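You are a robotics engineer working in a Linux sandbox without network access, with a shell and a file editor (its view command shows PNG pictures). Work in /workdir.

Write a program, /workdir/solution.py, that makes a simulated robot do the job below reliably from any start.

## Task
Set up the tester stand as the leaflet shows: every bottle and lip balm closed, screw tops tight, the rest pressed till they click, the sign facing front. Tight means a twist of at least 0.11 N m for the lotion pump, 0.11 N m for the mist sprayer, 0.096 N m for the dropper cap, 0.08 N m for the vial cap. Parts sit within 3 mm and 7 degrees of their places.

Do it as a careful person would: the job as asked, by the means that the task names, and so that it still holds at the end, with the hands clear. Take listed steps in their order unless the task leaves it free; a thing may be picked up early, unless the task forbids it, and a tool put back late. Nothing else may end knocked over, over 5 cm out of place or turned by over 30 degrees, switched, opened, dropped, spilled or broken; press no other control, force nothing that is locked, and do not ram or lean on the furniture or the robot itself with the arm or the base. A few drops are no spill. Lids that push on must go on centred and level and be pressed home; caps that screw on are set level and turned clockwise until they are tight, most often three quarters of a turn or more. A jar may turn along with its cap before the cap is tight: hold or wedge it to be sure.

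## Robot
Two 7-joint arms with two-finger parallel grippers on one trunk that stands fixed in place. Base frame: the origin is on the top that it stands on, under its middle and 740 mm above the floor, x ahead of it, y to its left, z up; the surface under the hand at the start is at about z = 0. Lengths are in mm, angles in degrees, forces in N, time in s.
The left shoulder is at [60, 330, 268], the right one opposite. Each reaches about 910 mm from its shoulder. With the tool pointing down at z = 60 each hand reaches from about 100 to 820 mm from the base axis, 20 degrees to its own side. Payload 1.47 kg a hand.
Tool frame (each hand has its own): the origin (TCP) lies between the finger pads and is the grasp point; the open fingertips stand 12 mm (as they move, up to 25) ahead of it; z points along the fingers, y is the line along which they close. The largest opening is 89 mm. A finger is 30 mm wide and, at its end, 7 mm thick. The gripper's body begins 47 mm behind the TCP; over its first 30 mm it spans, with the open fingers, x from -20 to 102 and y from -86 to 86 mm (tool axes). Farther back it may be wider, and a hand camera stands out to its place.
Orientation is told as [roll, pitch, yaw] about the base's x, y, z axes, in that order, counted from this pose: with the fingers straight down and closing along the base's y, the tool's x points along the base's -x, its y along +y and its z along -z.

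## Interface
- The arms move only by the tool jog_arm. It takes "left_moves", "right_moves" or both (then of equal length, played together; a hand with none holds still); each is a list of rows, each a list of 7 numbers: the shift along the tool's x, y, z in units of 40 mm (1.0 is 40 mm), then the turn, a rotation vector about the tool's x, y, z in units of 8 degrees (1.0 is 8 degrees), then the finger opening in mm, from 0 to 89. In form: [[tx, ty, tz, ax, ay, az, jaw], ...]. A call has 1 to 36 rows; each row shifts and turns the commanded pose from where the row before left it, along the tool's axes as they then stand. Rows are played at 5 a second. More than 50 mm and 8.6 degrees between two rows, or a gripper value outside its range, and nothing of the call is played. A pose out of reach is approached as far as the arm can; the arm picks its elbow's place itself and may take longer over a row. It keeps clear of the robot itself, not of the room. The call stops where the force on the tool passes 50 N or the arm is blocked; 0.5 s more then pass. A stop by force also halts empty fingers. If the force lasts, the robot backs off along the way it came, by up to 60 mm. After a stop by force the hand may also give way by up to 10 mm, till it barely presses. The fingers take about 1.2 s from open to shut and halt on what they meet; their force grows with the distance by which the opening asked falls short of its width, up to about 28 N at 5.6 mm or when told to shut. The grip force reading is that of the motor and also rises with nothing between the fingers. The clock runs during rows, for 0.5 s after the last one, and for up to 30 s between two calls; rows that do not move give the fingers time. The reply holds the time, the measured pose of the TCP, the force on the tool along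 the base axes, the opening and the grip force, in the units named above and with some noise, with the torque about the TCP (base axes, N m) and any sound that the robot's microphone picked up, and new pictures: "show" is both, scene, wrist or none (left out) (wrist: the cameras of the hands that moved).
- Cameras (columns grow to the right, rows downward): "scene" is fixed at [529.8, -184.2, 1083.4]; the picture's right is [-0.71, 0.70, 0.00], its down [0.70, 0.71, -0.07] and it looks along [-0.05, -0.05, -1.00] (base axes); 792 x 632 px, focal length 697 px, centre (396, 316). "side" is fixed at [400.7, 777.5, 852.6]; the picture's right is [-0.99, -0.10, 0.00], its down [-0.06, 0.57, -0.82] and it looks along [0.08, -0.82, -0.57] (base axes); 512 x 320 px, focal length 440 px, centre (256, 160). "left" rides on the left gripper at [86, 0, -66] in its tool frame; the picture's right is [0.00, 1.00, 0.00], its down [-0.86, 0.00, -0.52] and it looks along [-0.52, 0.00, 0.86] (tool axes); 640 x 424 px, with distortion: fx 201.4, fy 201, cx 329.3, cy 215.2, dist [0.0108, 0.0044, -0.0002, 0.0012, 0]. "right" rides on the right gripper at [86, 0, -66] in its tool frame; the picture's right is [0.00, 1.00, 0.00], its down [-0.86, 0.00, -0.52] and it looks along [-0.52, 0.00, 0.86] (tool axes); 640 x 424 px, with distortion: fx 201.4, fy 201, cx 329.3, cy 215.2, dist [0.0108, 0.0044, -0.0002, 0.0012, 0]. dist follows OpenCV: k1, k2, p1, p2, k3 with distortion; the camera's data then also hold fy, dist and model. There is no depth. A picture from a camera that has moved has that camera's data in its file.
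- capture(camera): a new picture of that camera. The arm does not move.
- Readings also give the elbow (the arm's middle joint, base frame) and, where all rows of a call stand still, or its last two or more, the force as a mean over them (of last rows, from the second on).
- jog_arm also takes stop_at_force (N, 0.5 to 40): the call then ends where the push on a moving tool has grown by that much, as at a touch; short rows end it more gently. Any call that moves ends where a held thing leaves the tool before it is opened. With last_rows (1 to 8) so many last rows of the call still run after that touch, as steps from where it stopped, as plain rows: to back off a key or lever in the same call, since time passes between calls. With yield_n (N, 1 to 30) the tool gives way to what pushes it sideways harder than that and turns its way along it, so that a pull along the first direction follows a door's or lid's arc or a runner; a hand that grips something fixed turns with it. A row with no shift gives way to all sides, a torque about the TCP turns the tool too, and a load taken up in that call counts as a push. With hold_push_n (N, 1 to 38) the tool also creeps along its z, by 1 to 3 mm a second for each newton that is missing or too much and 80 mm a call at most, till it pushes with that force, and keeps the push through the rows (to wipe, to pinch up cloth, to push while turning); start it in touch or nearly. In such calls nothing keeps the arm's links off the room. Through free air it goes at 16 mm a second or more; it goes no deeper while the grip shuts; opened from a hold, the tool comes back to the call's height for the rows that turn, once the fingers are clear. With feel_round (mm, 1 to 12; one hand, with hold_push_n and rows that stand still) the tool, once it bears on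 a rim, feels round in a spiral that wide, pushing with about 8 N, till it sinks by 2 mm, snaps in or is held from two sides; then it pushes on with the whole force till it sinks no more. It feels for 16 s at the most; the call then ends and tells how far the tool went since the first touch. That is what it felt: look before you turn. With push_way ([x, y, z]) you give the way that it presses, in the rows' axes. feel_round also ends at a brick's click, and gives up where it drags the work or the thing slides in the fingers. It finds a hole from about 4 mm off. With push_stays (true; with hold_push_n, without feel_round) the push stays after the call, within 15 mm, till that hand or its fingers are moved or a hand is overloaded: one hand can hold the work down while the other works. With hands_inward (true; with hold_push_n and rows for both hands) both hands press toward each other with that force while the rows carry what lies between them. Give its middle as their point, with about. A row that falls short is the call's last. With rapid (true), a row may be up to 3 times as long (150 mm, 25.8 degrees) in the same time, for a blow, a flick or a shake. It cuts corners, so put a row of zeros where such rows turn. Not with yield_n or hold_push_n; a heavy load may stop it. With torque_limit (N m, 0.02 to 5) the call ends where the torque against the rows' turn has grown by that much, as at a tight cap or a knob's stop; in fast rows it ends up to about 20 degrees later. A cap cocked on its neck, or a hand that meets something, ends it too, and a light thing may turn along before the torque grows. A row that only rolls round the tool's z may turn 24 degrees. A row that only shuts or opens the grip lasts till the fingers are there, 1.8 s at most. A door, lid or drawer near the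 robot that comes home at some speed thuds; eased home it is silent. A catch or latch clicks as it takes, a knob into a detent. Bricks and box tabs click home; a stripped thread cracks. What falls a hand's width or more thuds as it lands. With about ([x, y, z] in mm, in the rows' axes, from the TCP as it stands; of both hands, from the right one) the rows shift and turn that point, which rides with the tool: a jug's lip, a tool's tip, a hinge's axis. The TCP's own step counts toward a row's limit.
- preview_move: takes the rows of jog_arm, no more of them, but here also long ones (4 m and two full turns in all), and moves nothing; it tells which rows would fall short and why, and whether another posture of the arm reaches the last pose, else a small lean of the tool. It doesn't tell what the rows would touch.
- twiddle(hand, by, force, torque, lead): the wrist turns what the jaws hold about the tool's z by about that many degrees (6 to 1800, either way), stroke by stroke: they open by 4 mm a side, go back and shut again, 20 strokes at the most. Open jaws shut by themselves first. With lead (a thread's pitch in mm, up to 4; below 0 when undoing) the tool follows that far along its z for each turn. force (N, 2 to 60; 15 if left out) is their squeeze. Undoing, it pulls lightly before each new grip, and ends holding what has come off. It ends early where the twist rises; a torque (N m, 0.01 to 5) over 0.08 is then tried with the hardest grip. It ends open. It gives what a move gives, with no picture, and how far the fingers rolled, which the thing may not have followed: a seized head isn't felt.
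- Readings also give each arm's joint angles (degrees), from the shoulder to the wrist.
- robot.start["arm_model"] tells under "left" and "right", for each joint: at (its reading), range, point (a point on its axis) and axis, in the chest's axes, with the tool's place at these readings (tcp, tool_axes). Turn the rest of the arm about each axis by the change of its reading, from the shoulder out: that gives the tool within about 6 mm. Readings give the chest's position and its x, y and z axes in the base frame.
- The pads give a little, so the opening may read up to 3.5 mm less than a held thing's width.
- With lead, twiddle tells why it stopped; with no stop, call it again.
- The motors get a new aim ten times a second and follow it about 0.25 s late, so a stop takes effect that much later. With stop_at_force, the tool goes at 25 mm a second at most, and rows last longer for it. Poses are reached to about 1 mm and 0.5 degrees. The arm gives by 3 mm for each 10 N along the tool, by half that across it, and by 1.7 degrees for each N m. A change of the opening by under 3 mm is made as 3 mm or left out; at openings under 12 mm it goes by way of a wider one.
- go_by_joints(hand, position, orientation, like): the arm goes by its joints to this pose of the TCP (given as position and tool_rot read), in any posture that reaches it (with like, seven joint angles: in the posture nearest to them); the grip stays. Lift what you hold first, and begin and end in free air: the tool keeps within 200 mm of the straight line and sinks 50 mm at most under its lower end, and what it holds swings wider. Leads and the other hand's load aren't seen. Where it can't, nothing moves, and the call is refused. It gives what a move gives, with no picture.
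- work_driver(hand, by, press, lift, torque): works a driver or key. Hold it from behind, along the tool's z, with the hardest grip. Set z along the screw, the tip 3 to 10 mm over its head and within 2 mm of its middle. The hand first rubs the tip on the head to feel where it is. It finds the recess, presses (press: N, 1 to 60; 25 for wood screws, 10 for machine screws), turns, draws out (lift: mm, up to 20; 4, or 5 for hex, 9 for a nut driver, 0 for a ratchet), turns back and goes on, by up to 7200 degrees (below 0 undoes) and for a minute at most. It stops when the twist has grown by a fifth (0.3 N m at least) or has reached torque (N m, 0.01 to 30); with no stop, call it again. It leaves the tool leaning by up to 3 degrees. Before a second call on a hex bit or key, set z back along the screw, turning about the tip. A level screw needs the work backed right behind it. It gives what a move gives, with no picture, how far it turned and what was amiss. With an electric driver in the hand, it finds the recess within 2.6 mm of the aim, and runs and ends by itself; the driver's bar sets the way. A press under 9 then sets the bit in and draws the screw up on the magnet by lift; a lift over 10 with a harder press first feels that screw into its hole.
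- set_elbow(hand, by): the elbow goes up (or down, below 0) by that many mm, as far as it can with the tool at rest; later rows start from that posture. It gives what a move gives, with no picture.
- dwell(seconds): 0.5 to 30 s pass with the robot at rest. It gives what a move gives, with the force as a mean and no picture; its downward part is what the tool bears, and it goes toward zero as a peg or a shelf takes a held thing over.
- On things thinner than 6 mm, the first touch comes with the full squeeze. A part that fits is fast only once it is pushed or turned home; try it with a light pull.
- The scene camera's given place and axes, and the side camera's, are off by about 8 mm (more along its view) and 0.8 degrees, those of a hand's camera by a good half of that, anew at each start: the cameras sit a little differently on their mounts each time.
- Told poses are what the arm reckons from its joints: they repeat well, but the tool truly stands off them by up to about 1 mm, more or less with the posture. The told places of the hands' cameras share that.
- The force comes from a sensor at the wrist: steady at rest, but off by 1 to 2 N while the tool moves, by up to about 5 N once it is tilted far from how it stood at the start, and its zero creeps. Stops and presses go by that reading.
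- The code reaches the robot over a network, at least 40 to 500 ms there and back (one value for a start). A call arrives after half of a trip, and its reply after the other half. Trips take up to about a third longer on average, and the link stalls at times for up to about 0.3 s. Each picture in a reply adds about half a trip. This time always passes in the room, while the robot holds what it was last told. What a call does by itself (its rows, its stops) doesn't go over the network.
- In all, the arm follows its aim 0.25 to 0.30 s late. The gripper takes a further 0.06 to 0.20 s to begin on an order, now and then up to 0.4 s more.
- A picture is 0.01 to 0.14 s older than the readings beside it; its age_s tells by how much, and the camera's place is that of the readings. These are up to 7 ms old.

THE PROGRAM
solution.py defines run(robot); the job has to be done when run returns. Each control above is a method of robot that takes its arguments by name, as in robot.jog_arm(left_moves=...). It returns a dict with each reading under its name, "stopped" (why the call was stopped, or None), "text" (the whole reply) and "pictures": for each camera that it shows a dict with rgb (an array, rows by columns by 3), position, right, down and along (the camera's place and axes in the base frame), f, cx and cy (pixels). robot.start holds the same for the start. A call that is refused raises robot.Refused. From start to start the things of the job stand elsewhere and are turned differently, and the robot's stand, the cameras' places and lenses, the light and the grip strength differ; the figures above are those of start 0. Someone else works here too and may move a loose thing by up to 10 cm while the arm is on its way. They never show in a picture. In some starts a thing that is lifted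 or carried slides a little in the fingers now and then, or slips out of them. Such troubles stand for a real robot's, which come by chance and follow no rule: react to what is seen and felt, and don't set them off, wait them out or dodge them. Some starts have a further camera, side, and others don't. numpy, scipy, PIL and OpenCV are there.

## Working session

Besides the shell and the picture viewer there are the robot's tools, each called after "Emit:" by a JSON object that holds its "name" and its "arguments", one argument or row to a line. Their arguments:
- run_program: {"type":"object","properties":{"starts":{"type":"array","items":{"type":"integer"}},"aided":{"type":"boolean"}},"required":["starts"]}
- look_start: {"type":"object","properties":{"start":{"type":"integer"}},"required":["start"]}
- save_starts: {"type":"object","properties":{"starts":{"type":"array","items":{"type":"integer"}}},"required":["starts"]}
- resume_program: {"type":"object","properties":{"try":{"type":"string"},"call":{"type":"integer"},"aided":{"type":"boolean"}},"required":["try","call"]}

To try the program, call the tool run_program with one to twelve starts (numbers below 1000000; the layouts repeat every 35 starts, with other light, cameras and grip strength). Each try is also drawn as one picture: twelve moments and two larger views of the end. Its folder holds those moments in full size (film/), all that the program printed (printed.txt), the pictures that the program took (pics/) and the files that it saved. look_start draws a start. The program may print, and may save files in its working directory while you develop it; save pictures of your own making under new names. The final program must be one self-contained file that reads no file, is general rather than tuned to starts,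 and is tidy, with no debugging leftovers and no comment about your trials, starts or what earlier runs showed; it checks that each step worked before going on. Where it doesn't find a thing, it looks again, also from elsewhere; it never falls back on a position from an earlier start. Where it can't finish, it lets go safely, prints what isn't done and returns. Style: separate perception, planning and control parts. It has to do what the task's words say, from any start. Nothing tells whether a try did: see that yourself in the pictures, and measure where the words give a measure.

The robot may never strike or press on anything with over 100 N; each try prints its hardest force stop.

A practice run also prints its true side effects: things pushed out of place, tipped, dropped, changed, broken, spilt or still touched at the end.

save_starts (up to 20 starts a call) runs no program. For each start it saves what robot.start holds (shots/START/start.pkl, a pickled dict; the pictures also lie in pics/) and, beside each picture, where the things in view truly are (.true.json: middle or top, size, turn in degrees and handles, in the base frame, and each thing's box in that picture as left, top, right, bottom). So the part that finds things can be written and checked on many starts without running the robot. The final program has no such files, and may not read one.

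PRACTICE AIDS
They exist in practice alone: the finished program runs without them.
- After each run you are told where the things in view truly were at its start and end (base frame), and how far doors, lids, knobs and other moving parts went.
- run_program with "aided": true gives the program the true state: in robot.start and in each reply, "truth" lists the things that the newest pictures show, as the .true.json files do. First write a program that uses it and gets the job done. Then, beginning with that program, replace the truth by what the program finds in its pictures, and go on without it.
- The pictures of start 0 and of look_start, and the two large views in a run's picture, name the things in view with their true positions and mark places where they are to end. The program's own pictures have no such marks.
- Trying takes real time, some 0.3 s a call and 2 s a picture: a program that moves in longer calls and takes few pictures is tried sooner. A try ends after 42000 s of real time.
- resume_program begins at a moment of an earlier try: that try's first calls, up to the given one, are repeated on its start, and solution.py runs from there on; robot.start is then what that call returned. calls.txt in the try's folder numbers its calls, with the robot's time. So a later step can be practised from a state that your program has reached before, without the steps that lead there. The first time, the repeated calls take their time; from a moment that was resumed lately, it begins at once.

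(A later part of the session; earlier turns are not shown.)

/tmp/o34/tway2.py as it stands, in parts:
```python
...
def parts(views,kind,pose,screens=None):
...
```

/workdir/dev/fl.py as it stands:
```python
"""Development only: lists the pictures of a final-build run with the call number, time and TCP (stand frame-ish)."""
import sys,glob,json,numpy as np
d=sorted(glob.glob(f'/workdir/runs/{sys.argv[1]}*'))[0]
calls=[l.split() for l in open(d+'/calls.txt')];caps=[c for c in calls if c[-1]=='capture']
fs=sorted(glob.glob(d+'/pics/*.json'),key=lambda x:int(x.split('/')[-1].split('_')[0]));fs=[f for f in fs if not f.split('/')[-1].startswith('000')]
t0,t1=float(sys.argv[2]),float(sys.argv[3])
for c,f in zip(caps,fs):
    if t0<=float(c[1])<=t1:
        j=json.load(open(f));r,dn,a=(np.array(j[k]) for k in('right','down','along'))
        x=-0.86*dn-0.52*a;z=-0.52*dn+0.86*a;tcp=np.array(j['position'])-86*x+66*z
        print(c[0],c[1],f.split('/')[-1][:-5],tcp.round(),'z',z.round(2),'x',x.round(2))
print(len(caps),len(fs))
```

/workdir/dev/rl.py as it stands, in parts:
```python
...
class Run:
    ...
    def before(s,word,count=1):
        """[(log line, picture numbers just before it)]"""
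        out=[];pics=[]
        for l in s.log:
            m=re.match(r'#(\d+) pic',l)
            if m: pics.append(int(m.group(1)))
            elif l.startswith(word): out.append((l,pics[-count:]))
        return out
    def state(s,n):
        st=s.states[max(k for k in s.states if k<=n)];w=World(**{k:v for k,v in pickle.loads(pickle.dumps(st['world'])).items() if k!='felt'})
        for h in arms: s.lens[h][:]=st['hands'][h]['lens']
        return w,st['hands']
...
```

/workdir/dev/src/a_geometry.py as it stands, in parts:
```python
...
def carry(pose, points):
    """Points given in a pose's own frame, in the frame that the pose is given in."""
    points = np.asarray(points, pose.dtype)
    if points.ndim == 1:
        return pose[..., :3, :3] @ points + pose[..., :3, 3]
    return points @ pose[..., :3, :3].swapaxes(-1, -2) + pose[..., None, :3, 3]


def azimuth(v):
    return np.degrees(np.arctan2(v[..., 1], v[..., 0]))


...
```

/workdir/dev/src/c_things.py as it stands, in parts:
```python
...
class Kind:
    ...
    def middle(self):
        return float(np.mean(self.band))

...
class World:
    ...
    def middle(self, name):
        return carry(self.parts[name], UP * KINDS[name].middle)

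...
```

```bash
cd /workdir/dev; cat src/d4_judge.py; cat src/g_scout.py
```

```text
from d3_search import *
# ======================================================================================================================
# PERCEPTION: keeping track of the parts
# ======================================================================================================================

# How far a pose may be off, along and about the part's own axes; the x of a lying part is upright.
STANDING_SPREAD = np.array([3, 3, 0.4, 0.4, 0.4, 0.1])
LYING_SPREAD = np.array([0.4, 3, 3, 6, 0.8, 0.1])
PROPPED_SPREAD = np.array([2, 3, 3, 6, 6, 0.1])
SIGN_SPREAD = np.array([3, 3, 0.4, 1.5, 0.3, 2])
SEATED_SPREAD = np.array([1.5, 1.5, 0.4, 0.7, 0.7, 0.1])
TAKEN_STANDING_SPREAD = np.array([0.7, 1.0, 0.6, 1.2, 0.5, 0.3])
TAKEN_LYING_SPREAD = np.array([1.0, 1.0, 0.7, 1.2, 1.5, 0.3])
CARRIED_SPREAD = np.array([0.3, 0.6, 1.0, 0.6, 0.4, 0.3])
SLIPPED_SPREAD = np.array([0.5, 0.7, 0.7, 0.7, 1.2, 0.3])
HOLLOW = 0.3                                     # the hollowness that tells an open end from a closed one


def is_lying(pose):
    return abs(pose[2, 2]) < 0.95


def spread_of(kind, pose):
    return SIGN_SPREAD if kind.length else LYING_SPREAD if is_lying(pose) else STANDING_SPREAD


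def flipped(kind, pose):
    """The pose of a part that fills the same space the other way round."""
    return along(carry(pose, UP * kind.height), -pose[:3, 2])


def hollowness(views, kind, pose, screens):
    """How much darker a cap's foot looks inside its mouth than around it; None if no view shows that end."""
    pose = fit_part(views, kind, pose, screens, SLIPPED_SPREAD, reaches=(2.0, 1.3)).pose
    bore, found = kind.mouth[1], []
    rim, inside = (carry(pose, ring(radius, 0, 24)) for radius in ((bore + kind.width / 2) / 2 - 0.1, bore - 1.8))
    for view in views:
        seen = view.sees(rim, screens) & view.sees(inside, screens)
        if angle_between(view.eye - pose[:3, 3], -pose[:3, 2]) < 70 and seen.sum() > 10:
            tones = view.tones().mean(2)
            on_rim, within, side, core = (sample(tones, view.project(points)) for points in (
                rim[seen], inside[seen], carry(pose, kind.skin(3)), carry(pose, ring(bore / 2, 0, 12))))
            found.append(max(np.median(on_rim - within), np.percentile(side, 70) - np.median(core) - 0.4))
    return np.mean(found) if found else None


def lustre(view, kind, pose, level, screens):
    """How bright one end of a clear cover looks, less what its rim is brighter than its inside; NaN if it is hidden."""
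    green, radius = view.tones()[..., 1], kind.width / 2
    disc = carry(pose, np.vstack([ring(share * radius, level, 16) for share in (0.3, 0.55, 0.72)]))
    rings = carry(pose, np.array([ring(radius - inward, level, 32) for inward in (0.2, 0.7, 1.2, 3.0)]))
    disc, rings = disc[view.sees(disc, screens)], rings[:, view.sees(rings[1], screens) & view.sees(rings[3], screens)]
    if len(disc) < 13 or rings.shape[1] < 11:
        return np.nan
    tones = sample(green, view.project(rings))
    return np.median(sample(green, view.project(disc))) - np.median(tones[:3].max(0) - tones[3])


def closedness(views, kind, pose, screens, on_end):
    """How much more a clear cover's top looks closed than its foot.

    The closed end catches the light when the cover is on end; when it lies, that end is the duller one.
    """
    gains = []
    for view in views:
        seen = fit_part([view], kind, pose, screens, SLIPPED_SPREAD, reaches=(2.0, 1.3)).pose
        gains.append(lustre(view, kind, seen, kind.height, screens) - lustre(view, kind, seen, 0.0, screens))
    gains = [gain for gain in gains if np.isfinite(gain)]
    return np.mean(gains or [0.0]) * (1 if on_end else -1)


def wrong_way_round(views, kind, pose, screens, on_end):
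    """Whether the views show that a cap or a cover has its mouth at the end that is taken for its top."""
    if kind.clear:
        return closedness(views, kind, pose, screens, on_end) < -0.03
    if not kind.is_cap:
        return False
    foot, top = (hollowness(views, kind, each, screens) for each in (pose, flipped(kind, pose)))
    return (HOLLOW if top is None else top) > (HOLLOW if foot is None else foot)


def on_flank(world, kind, middle, heading, flank):
    """The pose of a part that lies on one of its flanks, with its middle over a point."""
    axis = direction(heading, 90 - flank[0])
    return along(np.r_[middle[:2], world.ground(middle) + flank[1]] - axis * kind.middle, axis)


def across_mat_edge(world, kind, middle, heading):
    """The poses, with its middle over a point, in which a part lies with one end on the mat and one on the bench."""
    ends = world.ground(middle + np.outer([-kind.middle - 3, kind.height - kind.middle + 3], direction(heading)))
    pitches = np.degrees(np.arcsin((ends[1] - ends[0]) / (kind.height * np.array([1.1, 0.7]))))
    poses = [along(middle - axis * kind.middle, axis) for axis in direction(heading, pitches) if ends[0] != ends[1]]
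    return [shifted(pose, UP * (ends.min() - carry(pose, kind.skin(3))[:, 2].min())) for pose in poses]


def fit_resting(views, world, kind, pose, screens):
    """Fits a loose part. One that lies does so on a flank, unless the edges say clearly that it is propped up.

    One that stands at the mat's edge may do so on either level.
    """
    if not is_lying(pose):
        rises = np.maximum(world.ground(carry(pose, ring(kind.width / 2, 0, 8))) - pose[2, 3], 0)
        return max((fit_around(views, kind, shifted(pose, UP * rise), screens, STANDING_SPREAD, 6)
                    for rise in {0.0, *rises[rises > MAT_TOP / 2]}), key=lambda fit: fit.share)
    middle, axis = carry(pose, UP * kind.middle), pose[:3, 2]
    slides = [(0, 0, z, 0, 0, 0) for z in ((0, -2, 2) if kind.short else (0, -3, 3, -6, 6))]
    fits = [best_fit(views, kind, on_flank(world, kind, middle, azimuth(axis), flank), screens, LYING_SPREAD, slides)
            for flank in kind.flanks if kind.short or abs(flank[0] - angle_between(axis, UP)) < 25]
    fits += [best_fit(views, kind, bridging, screens, LYING_SPREAD + [0.4, 0, 0, 0, 2, 0], slides[:3])
             for bridging in across_mat_edge(world, kind, middle, azimuth(axis))]
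    pitches = [(0, 0, 0, 0, angle, 0) for angle in ((0, -20, 20) if kind.short else (0,))]
    propped = best_fit(views, kind, pose, screens, PROPPED_SPREAD, pitches)
    return max([*fits, replace(propped, share=propped.share - 0.12)], key=lambda fit: fit.share)


def likely_rests(views, world, kind, middle, screens):
    """Of all the ways in which a short part can stand or lie near a point, the few that explain the views best."""
    poses = [on_flank(world, kind, middle, heading, flank) for flank in kind.flanks for heading in range(0, 360, 12)]
    poses += [upright(np.r_[middle[:2], world.ground(middle)])] * kind.stands
    shifts, scores = sheet(-5, 5, -5, 5, 0, 1.25), []
    shifts[:, 2] = world.ground(middle + shifts) - world.ground(middle)
    views = [view for view in views if view.sees(middle[None], screens)[0]]
    for pose in poses:
        outlines = [(view, *part_outline(kind, pose, view.eye, 2.5)) for view in views]
        scores.append(sum((edge_support(view, carry(pose, points) + shifts[:, None], tangents @ pose[:3, :3].T)
                           for view, points, tangents in outlines), np.zeros(len(shifts))))
    chosen = []
    for i in np.argsort(-np.max(scores, axis=1)):
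        if all(angle_between(poses[i][:3, 2], other[:3, 2]) > 25 for other in chosen):
            chosen.append(shifted(poses[i], shifts[scores[i].argmax()]))
    return chosen[:3]


def reconsidered(views, world, kind, fit, screens, margin):
    """The fit of a short part; or that of another way in which it can rest, if that is better by a margin."""
    middle = carry(fit.pose, UP * kind.middle)
    rests = likely_rests(views, world, kind, middle, screens) if kind.short and fit.share < 0.88 - margin else []
    rival = max((fit_resting(views, world, kind, pose, screens) for pose in rests), key=lambda f: f.share, default=fit)
    return rival if rival.share > fit.share + margin else fit


def same_way_round(kind, pose, known):
    """Of the two poses in which a cap or a cover has the same outline, the one that is more like the known pose."""
    return flipped(kind, pose) if (kind.clear or kind.is_cap) and known[:3, 2] @ pose[:3, 2] < -0.5 else pose


def exact_pose(views, world, sighting):
    """A sighted part's pose from its edges, with the question settled which end is which."""
    kind, screens = sighting.kind, world_screens(world, sighting.kind.name)
    fit = reconsidered(views, world, kind, fit_resting(views, world, kind, sighting.pose, screens), screens, 0.03)
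    pose = same_way_round(kind, fit.pose, world.parts.get(kind.name, fit.pose))
    wrong = kind.name not in world.sure and wrong_way_round(views, kind, pose, screens, not is_lying(pose))
    return flipped(kind, pose) if wrong else pose


def tell_covers_apart(views, world):
    """Swaps the two clear covers if the edges say that each has the other's size."""
    screens = world_screens(world, *COVERS)
    shares = {(name, place): fit_resting(views, world, KINDS[name], world.parts[place], screens).share
              for name in COVERS for place in COVERS}
    if shares[COVERS] + shares[COVERS[::-1]] > sum(shares[name, name] for name in COVERS):
        world.swap(*COVERS)


def take_stock(views, world, wanted=(), centre=None, radius=np.inf):
    """Brings the poses of the loose parts up to date, and searches afresh for the wanted ones and the missing ones."""
    loose = [name for name in KINDS if name not in world.seated and name != "sign"]
    search = Search(views, world, world.others(*loose), centre, radius)
    found, unsure = {}, [name for name in loose if name in world.parts and name not in wanted]
    for _ in range(2):
        for name in unsure:
            sighting = search.climb(KINDS[name], world.middle(name), world.parts[name][:3, 2])
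            if sighting.plausible:
                found[name] = sighting
                search.explain(sighting.kind, sighting.pose)
        unsure = [name for name in unsure if name not in found]
    for name in unsure:
        there = search.sighting(KINDS[name], world.middle(name), world.parts[name][:3, 2])
        if there.in_view > 2 and there.score < -0.2 * there.area:
            world.missing.add(name)
    moved_away = {name: sighting for name, sighting in found.items() if sighting.score > 1.5 * sighting.area
                  and np.linalg.norm(sighting.middle - world.middle(name)) > 5}
    fresh = search.find([name for name in loose if name in (*wanted, *world.missing) and name not in found])
    fresh = {name: s for name, s in fresh.items() if name in wanted or s.in_view > 1 and s.score > 1.5 * s.area}
    world.missing = (world.missing | set(wanted)) - {*found, *fresh}
    world.parts.update({name: sighting.pose for name, sighting in fresh.items() if name not in world.parts})
    for name, sighting in {**moved_away, **fresh}.items():
        world.parts[name] = exact_pose(views, world, sighting)
    if set(COVERS) <= set(fresh):
        tell_covers_apart(views, world)


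def sign_pose(views, world):
    """The sign's pose from its edges, about where it was thought to be or where its colours show; or None."""
    guesses = [pose for pose in (world.parts.get("sign"), find_sign(views, world.stand)) if pose is not None]
    fits = [best_fit(views, KINDS["sign"], pose, world_screens(world, "sign"), SIGN_SPREAD,
                     [(0, y, 0, 0, 0, 0) for y in (0, -2.5, 2.5)]) for pose in guesses]
    return max([fit for fit in fits if fit.share > 0.4], key=lambda fit: fit.share, default=Fit(None, 0, 0, 0, 0)).pose


def is_askew(hold):
    """Whether a part is held otherwise than across its axis."""
    return abs(hold[1, 2]) > 0.18


def between_jaws(kind, local):
    """How a part, given in the tool frame, lies once the jaws have centred it."""
    if is_askew(local):
        return shifted(local, carry(local, UP * kind.height / 2) * [0, -1, 0])
    middle, axis = carry(local, UP * kind.middle) * [1, 0, 1], unit(local[:3, 2] * [1, 0, 1])
    across = np.array([0, np.sign(local[1, 1]) if kind.length else 1.0, 0])
    return make_pose(np.c_[np.cross(across, axis), across, axis], middle - axis * kind.middle)


def likely_slips(view, kind, hold, ways):
    """Poses to which a held part may have slid, along one of the ways, and swung; those that explain the view first."""
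    points, tangents = part_outline(kind, hold, view.eye, 2.0)
    slides = (np.array(ways)[:, None] * steps(0, 12, 0.8)[:, None]).reshape(-1, 3)
    poses, scores = [], []
    for swing in steps(-12, 12, 2.0):
        poses.append(shifted(nudged(kind, hold, np.array([0, 0, 0, 0, swing, 0])), slides))
        support = edge_support(view, carry(poses[-1], points), tangents @ poses[-1][0, :3, :3].T)
        scores.append(support - 0.004 * np.linalg.norm(slides, axis=1) - 0.004 * abs(swing))
    chosen = []
    for pose in np.vstack(poses)[np.argsort(-np.concatenate(scores))[:100]]:
        if all(parting(kind, pose, other) > 2 for other in chosen):
            chosen.append(pose)
    return chosen[:5]


def parting(kind, a, b):
    """How far apart two poses put a part's ends."""
    ends = np.array([np.zeros(3), UP * kind.height])
    return np.linalg.norm(carry(a, ends) - carry(b, ends), axis=1).max()


def fit_hold(views, kind, hold, spread, ways):
    """Fits a held part's pose to views in the tool frame. If it is clearly not as thought, it has slid along a way."""
    fit = fit_part(views, kind, hold, Screens(), spread)
    if fit.near > 0.85:
        return fit

    def merit(each):
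        return each.near * min(each.count / max(fit.count, 1), 1) - 0.005 * parting(kind, each.pose, fit.pose)

    rival = max((fit_part(views, kind, pose, Screens(), SLIPPED_SPREAD)
                 for pose in likely_slips(views[-1], kind, hold, ways)), key=merit)
    global LAST; LAST = fit, rival, merit(rival)  # DEBUG
    return rival if merit(rival) > fit.near + 0.16 else fit


def sign_lean(world):
    """How far the top of the seated sign is off the middle of its slot, towards the front or the back."""
    return abs(carry(np.linalg.inv(world.home("sign")) @ world.parts["sign"], UP * KINDS["sign"].height)[1])


def fit_seated(views, world, name):
    """Fits the pose of a part in the stand, together with what it sits on. The sign may lean in its slot."""
    kind, screens = KINDS[name], world_screens(world, *beneath(name))
    if kind.length:
        poses = [world.home(name) @ make_pose(turn(0, lean), np.zeros(3)) for lean in steps(-7, 7, 1.0)]
        return max((fit_part(views, kind, pose, screens, SEATED_SPREAD, (2.0, 1.3)) for pose in poses),
                   key=lambda fit: fit.share)
    raised = 0.0 if name in world.closed else kind.travel
    fit = fit_around(views, stack(name, raised), world.parts[name], screens, SEATED_SPREAD, 4)
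    return replace(fit, pose=make_pose(world.stand[:3, :3], fit.pose[:3, 3]))
from f_control import *
# ======================================================================================================================
# CONTROL: looking for things
# ======================================================================================================================


class Scout:
    """Moves the hands' cameras about to keep the world up to date."""

    ROUNDS = ({"left": ((210, -50), (330, -60), (350, 110)),
               "right": ((-320, -20), (-170, -20), (-20, -40), (120, 0), (240, 60))},
              {"left": ((420, 10), (290, 150), (270, -130)),
               "right": ((-390, 90), (-250, -130), (-230, 110), (-60, -140), (90, -140), (170, 130))})
    OVER_PARTS, OVER_LEAFLET, LOOKING_JAW = 120.0, 280.0, 56.0

    def __init__(self, rig):
        self.rig, self.looks = rig, dict.fromkeys(KINDS, 0)

    @property
    def world(self):
        return self.rig.world

    def look_at(self, hand, points, sights, distance, room, screens=Screens()):
        """Views of the points from about these directions; those that cannot be had are left out."""
        views = []
        hand.rise()
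        hand.set_jaw(max(hand.jaw, self.LOOKING_JAW))
        for sight in sights:
            joints = plan_view(hand.arm, room, hand.joints, hand.opening, points, sight, distance, screens)
            try:
                if joints is not None:
                    self.rig.travel(hand, joints, room)
                    views.append(self.rig.view(hand.side))
            except Trouble as trouble:
                print(f"A view is left out: {trouble}.")
        return views

    def look_down(self, hand, spots):
        """Views from well above spots on the bench."""
        room = self.rig.room(hand, blanket=self.OVER_LEAFLET if self.world.leaflet is None else self.OVER_PARTS)
        return [view for spot in spots for view in self.look_at(hand, spot[None], [-UP], 250.0, room)]

    def look_round(self, spots):
        """Views of the whole bench."""
        views = []
        for hand in self.rig.hands:
            if hand is self.rig.right or self.world.parts:
                self.rig.park(self.rig.other(hand))
            views += self.look_down(hand, carry(self.world.stand, [(x, y, MAT_TOP) for x, y in spots[hand.side]]))
        return views

    def first_glance(self):
        """Finds the stand roughly in the first pictures, or else in new ones from higher up."""
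        rig = self.rig
        views = [rig.as_view(camera, picture) for camera, picture in rig.robot.start["pictures"].items()]
        for _ in range(3):
            stand = spot_stand(views)
            if stand is not None:
                return World(stand, find_leaflet(views, stand))
            for hand in rig.hands:
                hand.glide(shifted(hand.pose, UP * 50))
            views = [rig.view(camera) for camera in ("scene", "left", "right")]
        raise Trouble("the stand is not to be seen")

    def survey(self):
        """Finds the stand, the leaflet and the parts, and calibrates the hands' cameras on the stand's edges."""
        rig, views = self.rig, []
        world, lenses = self.first_glance(), [hand.lens for hand in rig.hands]
        rig.world = world
        for spots in self.ROUNDS:
            views += self.look_round(spots)
            world.stand, share = fit_stand_afresh(views, world.stand, world_screens(world), lenses)
            print("CALIBRATE", f"{share:.2f}", world.stand[:3, 3], *[lens.round(2).tolist() for lens in lenses])  # DEBUG
            leaflet = find_leaflet(views, world.stand)
            world.leaflet = world.leaflet if leaflet is None else leaflet
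            self.find(views, [name for name in KINDS if name not in world.parts])
            print("SURVEY", world.missing, {n: carry(np.linalg.inv(world.stand), world.middle(n)).round().tolist() + [round(azimuth(p[:3, 2])) * int(is_lying(p)), round(angle_between(p[:3, 2], UP))] for n, p in world.parts.items()})  # DEBUG
            if share > 0.5 and leaflet is not None and not world.missing:
                break
        if share < 0.4 or world.leaflet is None:
            raise Trouble("the stand and the leaflet cannot be measured")
        room = rig.room(rig.right, blanket=self.OVER_PARTS if world.missing else Room.NOTHING)
        for across, heading, elevation in ((60, 150, -50), (60, 60, -70), (-60, 10, -50), (-40, -90, -60)):
            point = carry(world.stand, [(across, 0, HIGH_TOP)])
            views += self.look_at(rig.right, point, [world.stand[:3, :3] @ direction(heading, elevation)], 150.0, room)
        world.stand, _ = fit_stand(views, world.stand, world_screens(world), (3, 3, 0.3, 0.5), (3, 2, 1.5, 1.5), lenses)
        print("CALIBRATE", f"{_:.2f}", world.stand[:3, 3], *[lens.round(2).tolist() for lens in lenses])  # DEBUG

    def find(self, views, wanted, centre=None, radius=np.inf):
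        """Updates the world from the views, searching them afresh for the wanted parts."""
        world = self.world
        if not views:
            return
        if "sign" in wanted:
            pose = sign_pose(views, world)
            world.missing = world.missing - {"sign"} if pose is not None else world.missing | {"sign"}
            world.parts.update({} if pose is None else {"sign": pose})
        take_stock(views, world, [name for name in wanted if name != "sign"], centre, radius)

    def look_closely(self, hand, name):
        """Views of a loose part from two sides, of a lying one towards its ends; of a short one from a third side.

        Each time that a part is looked at anew, the sides are turned on a little.
        """
        world, kind = self.world, KINDS[name]
        pose, middle = world.parts[name], world.middle(name)
        across = pose[:3, 2] if is_lying(pose) else np.cross(UP, middle - hand.arm.shoulder)
        first = azimuth(pose[:3, 1] if kind.length else across) + (0, 25, -25)[self.looks[name] % 3]
        sides = (0, 90, 180) if kind.short else (0, 180)
        self.looks[name] += 1
        distance = 150.0 if kind.short or is_lying(pose) else 200.0
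        return self.look_at(hand, carry(pose, kind.skin(12)), direction(first + np.array(sides), -55.0), distance,
                            self.rig.room(hand), world_screens(world, name))

    def look_at_seated(self, hand, name):
        """Views of a part in the stand from two sides."""
        world = self.world
        sights = direction(azimuth(world.stand[:3, 1]) + np.array([-30, 50]), -50.0)
        return self.look_at(hand, carry(world.parts[name], KINDS[name].skin(12)), sights, 160.0, self.rig.room(hand),
                            world_screens(world, name))

    def search(self, names):
        """Looks for missing parts: first around where they were, then all over the bench."""
        world, hand = self.world, self.rig.right
        for name in names:
            if name in world.missing and name in world.parts:
                centre = world.middle(name) * [1, 1, 0]
                self.rig.park(self.rig.left)
                self.find(self.look_down(hand, centre + ring(70, MAT_TOP, 3)), [name], centre, 160)
        for spots in self.ROUNDS:
            if world.missing & set(names):
                self.find(self.look_round(spots), list(world.missing))

    def locate(self, hand, name):
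        """Makes sure where a loose part is and how it lies. If it is seen nowhere else, it is sought where it was.

        There single views count too, since a part that rocks or rolls is in a different place in each.
        """
        world = self.world
        known, was = world.parts.get(name), world.middle(name) if name in world.parts else np.full(3, np.inf)
        for looks_left in range(3, -1, -1):
            if looks_left:
                self.search([name])
            elif name in world.missing and known is not None:
                world.parts[name] = known
            if name not in world.parts or looks_left and name in world.missing:
                continue
            self.rig.park(self.rig.other(hand))
            before, views = world.middle(name), self.look_closely(hand, name)
            self.find(views, [name], before, 60)
            for view in views[::-1]:
                if name in world.missing and np.linalg.norm(before - was) < 30:
                    self.find([view], [name], before, 20)
            print("LOCATE", name, self.world.missing, carry(np.linalg.inv(self.world.stand), self.world.middle(name)), self.world.middle(name) - before, f"h{azimuth(self.world.parts[name][:3, 2]):.0f} t{angle_between(self.world.parts[name][:3, 2], UP):.0f}")  # DEBUG
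            if name not in world.missing and np.linalg.norm(world.middle(name) - before) < 30:
                return
        raise Trouble(f"the {name} is not to be found")
```

```bash
cd /workdir; cat runs/038_start55/printed.txt | cut -c1-200 | head -40; echo ------; cat runs/038_start54/printed.txt | cut -c1-200 | head -40; cat dev/fr.py; cat dev/thard.py | head -60
```

```text
Trouble: the fingers did not get down to the slim cover (stopped in row 3 (right hand): the force on the tool changed by as much as was asked; the commanded pose now lies on the row's line, as far alo
Trouble: the fingers did not get down to the slim cover (stopped in row 3 (right hand): the force on the tool changed by as much as was asked; the commanded pose now lies on the row's line, as far alo
Trouble: the fingers did not get down to the slim cover (stopped in row 4 (right hand): the force on the tool changed by as much as was asked; the commanded pose now lies on the row's line, as far alo
Trouble: the fingers did not get down to the slim cover (stopped in row 3 (right hand): the force on the tool changed by as much as was asked; the commanded pose now lies on the row's line, as far alo
Trouble: the fingers did not get down to the slim cover (stopped in row 3 (right hand): the force on the tool changed by as much as was asked; the commanded pose now lies on the row's line, as far alo
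Trouble: there is no room for the fingers at the slim cover.
Trouble: there is no room for the fingers at the slim cover.
Trouble: the fingers did not get down to the slim cover (stopped in row 3 (right hand): the force on the tool changed by as much as was asked; the commanded pose now lies on the row's line, as far alo
Not done: slim cover.
------
Trouble: the fingertips do not find the roller insert.
Trouble: the fingers closed to 0 mm where the roller insert should be.
Trouble: no way is found to bring the roller insert to its place.
Trouble: no way is found to bring the roller insert to its place.
Trouble: the roller insert is no longer as it was.
Trouble: no way is found to bring the roller insert to its place.
Trouble: no way is found to bring the roller insert to its place.
Trouble: no way is found to bring the roller insert to its place.
Trouble: the sign does not go into its place.
Trouble: the sign is not to be found.
Trouble: the sign is not to be found.
Trouble: the sign is not to be found.
Trouble: the sign is no longer as it was.
Trouble: the sign is not to be found.
Trouble: the sign is not to be found.
Trouble: the sign is not to be found.
Not done: roller insert, vial cap, sign.
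"""Development only: views of a final-build run, with tool poses from the cameras' data."""
from rl import *
import glob
class Final:
    def __init__(s,run):
        s.dir=sorted(glob.glob(f'/workdir/runs/{run}*'))[0];s.lens={c:np.zeros(10) for c in('left','right')}
        s.files={int(f.split('/')[-1].split('_')[0]):f for f in glob.glob(s.dir+'/pics/*.json')};s.ns=sorted(n for n in s.files if n)
    def view(s,n,width):
        f=s.files[n];p=json.load(open(f));p['rgb']=cv2.imread(f[:-4]+'png')[:,:,::-1].copy();name=f.split('_')[-1][:-5]
        r,dn,a=(np.array(p[k]) for k in('right','down','along'));c,sn=np.cos(np.radians(31.1)),np.sin(np.radians(31.1))
        x=-c*dn-sn*a;z=-sn*dn+c*a;T=make_pose(np.c_[x,r,z],np.array(p['position'])-86*x+66*z)
        return View(p,s.lens[name],hand_screens(T,width),T,width)
from dryjob import *
import io,contextlib
ALL=(('h23_cap','green cap'),('h26_cap','green cap'),('h26_slim','slim cover'),('hard0_b','dropper cap'),('hard10_b','dropper cap'),('hard0_loti','lotion pump'),('hard0_drop','dropper cap'),('hard3_roll','roller insert'),('hard5_drop','dropper cap'))
for f,name in [a for a in ALL if not sys.argv[1:] or a[0] in sys.argv[1:]]:
    w=World(**pickle.load(open(f'worlds/{f}.pkl','rb')));t=time.process_time();buf=io.StringIO();w.missing=set()
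    with contextlib.redirect_stdout(buf): job=dryjob(w,[name])
    print(f,f'{time.process_time()-t:.0f}s',name in w.closed,[l[:100] for l in buf.getvalue().split('\n') if l.startswith(('Trouble','!!!','PLAN'))],flush=True)
```

```bash
cd /workdir/dev; cat src/f_control.py
```

```text
from e_planning import *
# ======================================================================================================================
# CONTROL: one hand
# ======================================================================================================================


class Hand:
    """Commands for one arm and its gripper, their latest readings, and what the fingers hold."""

    ROW_SHIFT, ROW_TURN, MOST_ROWS = 40.0, 8.0, 36
    GIVE = np.array([0.25, 0.25, 0.62])          # mm by which the arm gives for each newton
    SPLAY = 0.35                                 # mm that a pushing tool strays outward for each mm that it gives

    def __init__(self, robot, side):
        self.robot, self.side, self.arm = robot, side, Arm(side)
        self.reading = {**robot.start, "stopped": None}
        self.jaw = min(self.width, WIDEST)
        self.lens = np.zeros(len(LENS_SPREAD))
        self.held, self.hold = None, None        # a part's kind, and its pose in the tool frame
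        self.span = 0.0                          # its width between the fingers
        self.downward = None                     # the way down in the tool frame when that pose was last measured
        self.strain = np.zeros(3)                # how far the commanded pose has been pushed past the true one
        self.rise_to = None                      # the height of free air, while the hand is down among things
        self.clicks = 0

    def read(self, name):
        return np.array(self.reading[f"{self.side}_{name}"], float)

    @property
    def pose(self):
        axes = Rotation.from_euler("xyz", self.read("tool_rot"), degrees=True).as_matrix() @ tool_axes(180.0, 0.0)
        return make_pose(axes, self.read("position"))

    @property
    def height(self):
        return self.read("position")[2]

    @property
    def joints(self):
        return self.read("joint angles")

    @property
    def force(self):
        return self.read("contact_force")

    @property
    def width(self):
        return float(self.read("grip_width"))

    @property
    def opening(self):
        return round(self.width)

    @property
    def stopped(self):
        return self.reading["stopped"]

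    @property
    def load(self):
        return carry(self.hold, self.held.skin(8)) if self.held else NO_LOAD

    def grips(self, span):
        return -min(3.6, 0.6 * span) < self.width - span < 1.1 and "left the tool" not in (self.stopped or "")

    def play(self, poses, jaw=None, rest=0, **options):
        """Jogs through the poses, one row each, and then rests for some rows."""
        self.jaw = self.jaw if jaw is None else float(np.clip(jaw, 0, WIDEST))
        rows, last = [], self.pose
        for pose in poses:
            step = np.linalg.inv(last) @ pose
            swing = Rotation.from_matrix(step[:3, :3]).as_rotvec(degrees=True)
            rows.append([*(step[:3, 3] / self.ROW_SHIFT).tolist(), *(swing / self.ROW_TURN).tolist(), self.jaw])
            last = pose
        rows += [[0.0] * 6 + [self.jaw]] * rest
        self.reading = self.robot.jog_arm(**{f"{self.side}_moves": rows}, **options)
        heard = self.reading["text"].partition("heard:")[2].partition("\n")[0]
        self.clicks += "snap" in heard or "click" in heard
        if self.stopped:
            self.strain = np.zeros(3)

    def move(self, pose, jaw=None, pace=30.0, rest=0, **options):
        """Goes straight to a pose, at most pace mm a row."""
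        distance, angle = apart(self.pose, pose)
        count = min(int(max(distance / pace, angle / self.ROW_TURN)) + 1, self.MOST_ROWS - rest)
        self.play(between(self.pose, pose, count), jaw, rest, **options)

    def glide(self, pose, **options):
        """Goes straight to a pose through what should be free air; if that is far, so that a touch would stop it."""
        if apart(self.pose, pose)[0] > 12:
            options["stop_at_force"] = 10.0
        self.move(pose, **options)
        if self.stopped or apart(self.pose, pose)[0] > 4:
            raise Trouble(f"the {self.side} hand did not get where it was sent ({self.stopped or 'it fell short'})")

    def feel_down(self, pose, pace=0.7, force=3.0):
        """Creeps straight down to a pose till it touches something. Returns by how much it stayed above the pose."""
        drop = self.height - pose[2, 3]
        count = int(np.clip(drop / pace, 1, self.MOST_ROWS))
        self.play(shifted(pose, UP * np.linspace(drop, 0, count + 1)[1:, None]), stop_at_force=force)
        return self.height - pose[2, 3]

    def feel_round(self, radius):
        """Slides what it holds about on the rim that it bears on, till that sinks in or is held from two sides.

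        Returns how far it sank.
        """
        before = self.height
        self.play([], rest=3, hold_push_n=7.0, feel_round=radius, push_way=(-UP @ self.pose[:3, :3]).tolist())
        return before - self.height

    def roll(self, by, lead=0.0, pace=8.0, **options):
        """Turns the tool about its own axis, following a thread with that lead. Returns how far it turned."""
        start, angles = self.pose, steps(0, by, max(pace, abs(by) / self.MOST_ROWS + 0.01))[1:]
        self.play(start @ upright(UP * lead * angles[:, None] / 360, angles), **options)
        return by / 2 + wrap(azimuth(start[:3, :3].T @ self.pose[:3, 0]) - by / 2)

    def bear_down(self, force, tare):
        """Corrects the push, so that it is straight down and of that force; tare is the force read with no push."""
        shift = (self.force - tare - UP * force) * self.GIVE
        shift += self.SPLAY * shift[2] * unit((self.pose[:3, 3] - self.arm.shoulder) * [1, 1, 0])
        self.strain = self.strain + shift
        self.move(shifted(self.pose, shift), pace=3.0, rest=3)

    def ease_off(self):
        if self.strain.any():
            strain, self.strain = self.strain, np.zeros(3)
            self.move(shifted(self.pose, -strain), pace=10.0, rest=1)

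    def set_jaw(self, opening):
        if abs(opening - self.jaw) >= 3:
            self.play([], opening, rest=1)

    def rise(self):
        """Goes straight up into free air."""
        self.ease_off()
        if self.rise_to is not None and self.rise_to > self.height + 2:
            self.move(shifted(self.pose, UP * (self.rise_to - self.height)))
        self.rise_to = None

    def swing(self, joints, span=50.0):
        """Swings the joints evenly to a posture; in shorter legs, if the robot refuses one. Tells if it got there."""
        for posture in legs(self.joints, joints, span):
            pose = self.arm.tool(posture)
            angles = roll_pitch_yaw(pose[:3, :3] @ tool_axes(180.0, 0.0).T)
            try:
                self.reading = self.robot.go_by_joints(hand=self.side, position=pose[:3, 3].tolist(),
                                                       orientation=angles.tolist(), like=posture.tolist())
            except self.robot.Refused:
                if span > 20:
                    return self.swing(joints, span / 1.8)
                self.arm.refused.append(posture)
                return False
            if self.stopped:
                raise Trouble(f"the {self.side} arm was stopped on its way ({self.stopped})")
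        return True


# ======================================================================================================================
# CONTROL: both arms in free air
# ======================================================================================================================


class Rig:
    """The two hands and the world that they move in. One hand works while the other is parked."""

    PARKING = {"left": ((560, -380, 250), (600, -300, 300)), "right": ((-40, 130, 300), (-120, 100, 320))}

    def __init__(self, robot):
        self.robot, self.world = robot, None
        self.hands = self.left, self.right = Hand(robot, "left"), Hand(robot, "right")
        self.parked = set()

    def other(self, hand):
        return self.left if hand is self.right else self.right

    def room(self, hand, without=(), extra=(), **more):
        other = self.other(hand)
        return Room(self.world, [*self.world.others(*without), *extra], other.arm.balls(other.joints), **more)

    def as_view(self, camera, picture):
        """A picture that was taken just now, with the parts of the robot that hide things in it."""
        screens = Screens()
        for hand in self.hands:
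            screens += arm_screens(hand.arm, hand.joints, with_hand=hand.side != camera)
            if hand.held:
                screens += part_screens(hand.held, hand.pose @ hand.hold, -1.0)
        for hand in self.hands:
            if hand.side == camera:
                return View(picture, hand.lens, screens + hand_screens(hand.pose, hand.width), hand.pose, hand.width)
        return View(picture, np.zeros(len(LENS_SPREAD)), screens)

    def view(self, camera):
        return self.as_view(camera, self.robot.capture(camera=camera)["pictures"][camera])

    def travel(self, hand, joints, room=None):
        """Swings an arm to a posture, around all that is in the way."""
        hand.rise()
        self.parked.discard(hand.side)
        room = room or self.room(hand)
        for least in (0, 45, 45, 0):
            rise = way_up(hand.arm, room, hand.joints, hand.opening, hand.load, least)
            if rise:
                hand.move(shifted(hand.pose, UP * rise))
            way = route(hand.arm, room, hand.joints, joints, hand.opening, hand.load)
            if way and all(map(hand.swing, way)):
                return
        raise Trouble(f"the {hand.side} arm finds no free way")

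    def approach(self, hand, stroke):
        """Brings a hand to the top of a stroke."""
        if not hand.held:
            hand.rise()
            hand.set_jaw(stroke.opening)
        self.travel(hand, stroke.joints)
        hand.rise_to = stroke.high[2, 3]

    def park(self, hand):
        if hand.side not in self.parked:
            hand.rise()
            room = self.room(hand)
            joints = plan_rest(hand.arm, room, hand.joints, carry(self.world.stand, self.PARKING[hand.side]))
            if joints is None:
                raise Trouble(f"there is no room to park the {hand.side} arm")
            self.travel(hand, joints, room)
            self.parked.add(hand.side)
```

```bash
cd /workdir/dev; ls worlds; cat rl.py; cat dryjob.py | head -120; ls /workdir/runs | grep -E "start(19|20|54|55)$"
```

```text
0.pkl
1.pkl
10.pkl
11.pkl
12.pkl
13.pkl
2.pkl
3.pkl
4.pkl
5.pkl
6.pkl
7.pkl
8.pkl
9.pkl
h23_cap.pkl
h26_cap.pkl
h26_slim.pkl
hard0_b.pkl
hard0_drop.pkl
hard0_loti.pkl
hard10_b.pkl
hard1_purp.pkl
hard2_slim.pkl
hard3_roll.pkl
hard5_drop.pkl
"""Development only: views of a full run, with the log."""
from harness import *
from i_job import *
from mont import mont
from ds import draw,arms
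def toolof(r,h='right'): return make_pose(Rotation.from_euler("xyz",r[h+'_tool_rot'],degrees=True).as_matrix()@tool_axes(180.,0.),r[h+'_position'])
class Run:
    def __init__(s,run,keep=None):
        import glob
        s.dir=sorted(glob.glob(f'/workdir/runs/{run}*'))[0];s.lens={c:np.zeros(10) for c in('left','right','scene','side')};s.P={}
        fh=open(s.dir+'/pics.pkl','rb');files=sorted(glob.glob(s.dir+'/pics/*.png'),key=lambda x:int(x.split('/')[-1].split('_')[0]));by={};s.states={}
        for x in files: by.setdefault(x.split('_')[-1][:-4],[]).append(x)
        while True:
            try: e=pickle.load(fh)
            except EOFError: break
            if e[0]=='pic' and by.get(e[2]):
                _,n,c,p,r=e;p.update(n=n,name=c,reading=r,file=by[c].pop(0))
                if n: s.P[n]=p
            if e[0]=='state': s.states[e[1]]=e[2]
        s.log=open(s.dir+'/out.txt').read().split('\n');s.ns=sorted(s.P)
    def view(s,n):
        p=dict(s.P[n]);p['rgb']=cv2.imread(p['file'])[:,:,::-1].copy();r=p['reading'];sc=Screens();name=p['name']
        for h,a in arms.items():
            sc+=arm_screens(a,np.array(r[h+'_joint angles']),h!=name)
            if h==name: sc+=hand_screens(toolof(r,h),r[h+'_grip_width'])
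        v=View(p,s.lens[name],sc,toolof(r,name) if name in arms else None,r[name+'_grip_width'] if name in arms else 0);v.n=n;v.name=name;v.reading=r
        if name in arms: v.tool=toolof(r,name);v.width=r[name+'_grip_width']
        return v
    def before(s,word,count=1):
        """[(log line, picture numbers just before it)]"""
        out=[];pics=[]
        for l in s.log:
            m=re.match(r'#(\d+) pic',l)
            if m: pics.append(int(m.group(1)))
            elif l.startswith(word): out.append((l,pics[-count:]))
        return out
    def state(s,n):
        st=s.states[max(k for k in s.states if k<=n)];w=World(**{k:v for k,v in pickle.loads(pickle.dumps(st['world'])).items() if k!='felt'})
        for h in arms: s.lens[h][:]=st['hands'][h]['lens']
        return w,st['hands']
def seen_outline(v,k,pose,sp=1.5):
    p,_=part_outline(k,pose,v.eye,sp);return carry(pose,p)
def show(ims,cols,scale=1): mont(ims,cols,'/workdir/pics/m.png',scale)
"""Development only: python dryjob.py seed layouts... plans whole jobs on made-up headings."""
from harness import *
from i_job import *
from dry import Fake
import collections
NAMES={'header sign':'sign','wide clear cover':'wide cover','slim clear cover':'slim cover'}
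def layout(i,seed):
    rng=np.random.default_rng(1000*seed+i);T=json.load(open(f'/workdir/shots/{i}/pics/000_scene.true.json'))['things']
    for c in('left','right','side'):
        f=f'/workdir/shots/{i}/pics/000_{c}.true.json'
        if os.path.exists(f): T+=[t for t in json.load(open(f))['things'] if all(np.linalg.norm(np.array(t['centre'])-u['centre'])>8 for u in T)]
    st=upright([480.4,-296.9,0] if i in(1,14,25,31) else [515.5,-332,0],135);w=World(st,st@upright([30,231,0],-2.5));tubes=[f'{c} tube' for c in COLOURS];rng.shuffle(tubes)
    w.parts['sign']=st@upright([0,119.5,8]);inv=np.linalg.inv(st)
    def clear(n,pose,gap):
        sk=carry(pose,KINDS[n].skin(5));loc=carry(inv,sk)
        if (outside(loc,(-130,130,-75,75))<gap).any() or any((np.hypot(loc[:,0]-x,loc[:,1]-y)<r+gap).any() for x,y,r,*_ in POSTS): return False
        return all(nearest(sk[:,:2],carry(p,KINDS[m].skin(5))[:,:2])>gap for m,p in w.parts.items())
    later=[]
    for t in T:
        n=NAMES.get(t['name'],t['name']);n=tubes.pop() if n=='lip balm tube' and tubes else n
        if n not in KINDS or n=='sign': continue
        k=KINDS[n];c=np.array(t['centre'],float)
        if t['tilt']<10: w.parts[n]=upright([c[0],c[1],c[2]-k.height/2])
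        elif t['tilt']>170: w.parts[n]=along(c+UP*k.height/2,-UP)
        else: later.append((n,c,t['tilt']))
    for n,c,tilt in later:
        for j in range(60):
            a=direction(rng.uniform(0,360),90-tilt);pose=along(c-a*KINDS[n].height/2,a)
            if clear(n,pose,8-j/6): break
        w.parts[n]=pose
    for n in KINDS:
        while n not in w.parts:
            k=KINDS[n];u=np.array([rng.uniform(164,400) if k.on else rng.uniform(-340,100),rng.uniform(-160,175 if k.on else 100),0]);p=carry(st,u);p[2]=w.ground(p)
            a=direction(rng.uniform(0,360));pose=upright(p) if k.stands and n not in('vial cap','slim cover') else along(p+UP*k.width/2-a*k.middle,a)
            if abs(outside(u,MAT))>12 and clear(n,pose,10): w.parts[n]=pose
    return w
class DrySkills(Skills):
    def tip_in(s,hand,low): hand.glide(low)
    def sight(s,*a): pass
    def measure_seated(s,*a): return True
    def measure_hold(s,*a): pass
    def in_hand(s,*a): pass
    def check_grip(s,*a): pass
    def check_way_up(s,*a): pass
    def measure_stand(s,*a): pass
    def insert(s,hand,stroke,low): hand.move(low)
    def lay_down(s,hand,stroke,pose):
        n=hand.held.name;Skills.lay_down(s,hand,stroke,pose);s.world.parts[n]=pose
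    def screw(s,hand,name):
        st,arc=plan_turning(hand.arm,s.rig.room(hand,handled=name),KINDS[name],s.world.parts[name],hand.joints);s.come_over(hand,name,st);hand.rise();s.mark_closed(name);print('ARC',name,arc,round(st.cost,1))
    def press(s,hand,name):
        st=plan_pressing(hand.arm,s.rig.room(hand,[name]),KINDS[name],s.world.parts[name],hand.joints);s.come_over(hand,name,st);hand.rise();s.mark_closed(name)
FELT=next(i+1 for i,l in enumerate(open('/workdir/dev/src/h_skills.py')) if 'KINDS[felt].width' in l)
def dryjob(w,only=None):
    robot=Fake({'left':np.array([51.1,-4.4,4.1,99.1,.4,85.3,-124.9]),'right':np.array([-72.5,-22.3,44.2,121.2,15.8,75.7,145.5])})
    Hand.grips=lambda s,k:(s.robot.w.__setitem__(s.side,k),s.reading.__setitem__(s.side+'_grip_width',k),s.held or not any(k==KINDS[c].width for c in COVERS) or sys._getframe(1).f_lineno!=FELT)[2]
    job=Job(robot);job.rig.world=w;job.skills=DrySkills(job.rig,job.scout);job.rig.view=lambda c:None;job.scout.find=lambda *a:None;job.TRIES=2
    job.rig.park(job.rig.left)
    if not only:
        for n in list(w.parts):
            if room_to_roll(w,n)<job.ROLL: job.secure(n)
    for n in KINDS:
        if only and n not in only and n not in w.closed:
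            if list(KINDS).index(n)<max(map(list(KINDS).index,only)): w.parts[n]=w.home(n);w.seated.add(n);w.closed.add(n)
            continue
        job.do_step(n)
    return job
if __name__=='__main__':
    import io,contextlib
    for i in sys.argv[2:]:
        w=layout(int(i),int(sys.argv[1]));t=time.process_time();buf=io.StringIO();p0=dict(w.parts)
        with contextlib.redirect_stdout(buf): job=dryjob(w)
        L=buf.getvalue().split('\n');open(f'/tmp/dry{i}.txt','w').write(buf.getvalue())
        plans=collections.Counter(re.match(r'PLAN (\D+) ',l).group(1) for l in L if l.startswith('PLAN'))
        dear=[re.match(r'PLAN (\D+ [\d.]+)',l).group(1) for l in L if l.startswith('PLAN') and float(re.match(r'PLAN \D+ ([\d.]+)',l).group(1))>20]
        print(i,f'{time.process_time()-t:.0f}s','undone',[n for n in KINDS if n not in w.closed],'staged',[n for n,c in plans.items() if c>1],'dear',dear,dict(collections.Counter(l[:70 if l[0]!="!" else 3] for l in L if l.startswith(('Trouble','!!!','A view','Putting')))),[l for l in L if l.startswith('ARC') and ' 180 ' not in l],flush=True)
020_start20
033_start19
033_start20
038_start54
038_start55
```

```bash
cd /workdir/dev; grep -nE "STEP slim|LOCATE slim|PLAN slim|SIGHT slim|Trouble" /workdir/runs/033_start20/out.txt | cut -c1-220; cat > /tmp/w20.py <<'E'
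from rl import *
r=Run('033_start20')
l,p=r.before('LOCATE slim')[0]
w,h=r.state(p[0]+1)
print(carry(np.linalg.inv(w.stand),w.middle('slim cover')),azimuth(w.parts['slim cover'][:3,2])-135)
pickle.dump({k:getattr(w,k) for k in('stand','leaflet','parts','seated','closed','missing','sure')},open('worlds/h20_slim.pkl','wb'))
print(w.closed)
E
cp /tmp/w20.py ./_w20.py; python _w20.py; rm _w20.py; python fl.py 038_start55 0 100000 | sed -n 1,3p; grep -n "slim" /workdir/runs/038_start55/*.txt | grep -v printed | head
```

```text
744:Trouble: the wide cover is held upside down.
817:STEP slim cover
827:LOCATE slim cover set() [205.8  90.5  18.7] [-0.1  0.5 -0. ] h53 t90
828:PLAN slim cover 30.6 right span32 [-5.8 13.  19.8] (-187, 20, 44, 22.6) (-60, 20, 50, 1.4)
835:SIGHT slim cover 0.63 0.63 n27 d1.06 [ 0.7 -0.2 -0. ]
838:SIGHT slim cover 0.75 0.84 n37 d0.48 [-0.4  0.1 -0. ]
866:LOCATE slim cover set() [ -26.2 -133.1   18.4] [-0.3 -4.9 -0.4] h167 t90
867:PLAN slim cover 6.4 right span22 [-19.    0.   25.5] (32, -15, 40, 1.9) (-235, 75, 40, 1.2)
871:SIGHT slim cover 0.60 0.61 n92 d0.55 [-0.8 -0.2  0. ]
874:SIGHT slim cover 0.68 0.75 n101 d0.55 [-0.1  0.1 -0. ]
[205.5  90.8  18.8] -82.62724424474001
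{'roller insert', 'lotion bottle', 'wide cover', 'lotion pump', 'mist sprayer', 'dropper cap', 'mist bottle', 'serum bottle', 'scent vial'}
2 4.2 002_left [ 416. -118.  156.] z [-0.26 -0.45 -0.86] x [-0.43 -0.75  0.52]
4 6.1 005_left [317. -22. 157.] z [ 0.01 -0.52 -0.86] x [ 0.   -0.86  0.52]
6 7.8 007_left [ 212. -141.  157.] z [-0.36 -0.36 -0.86] x [-0.61 -0.61  0.51]
```

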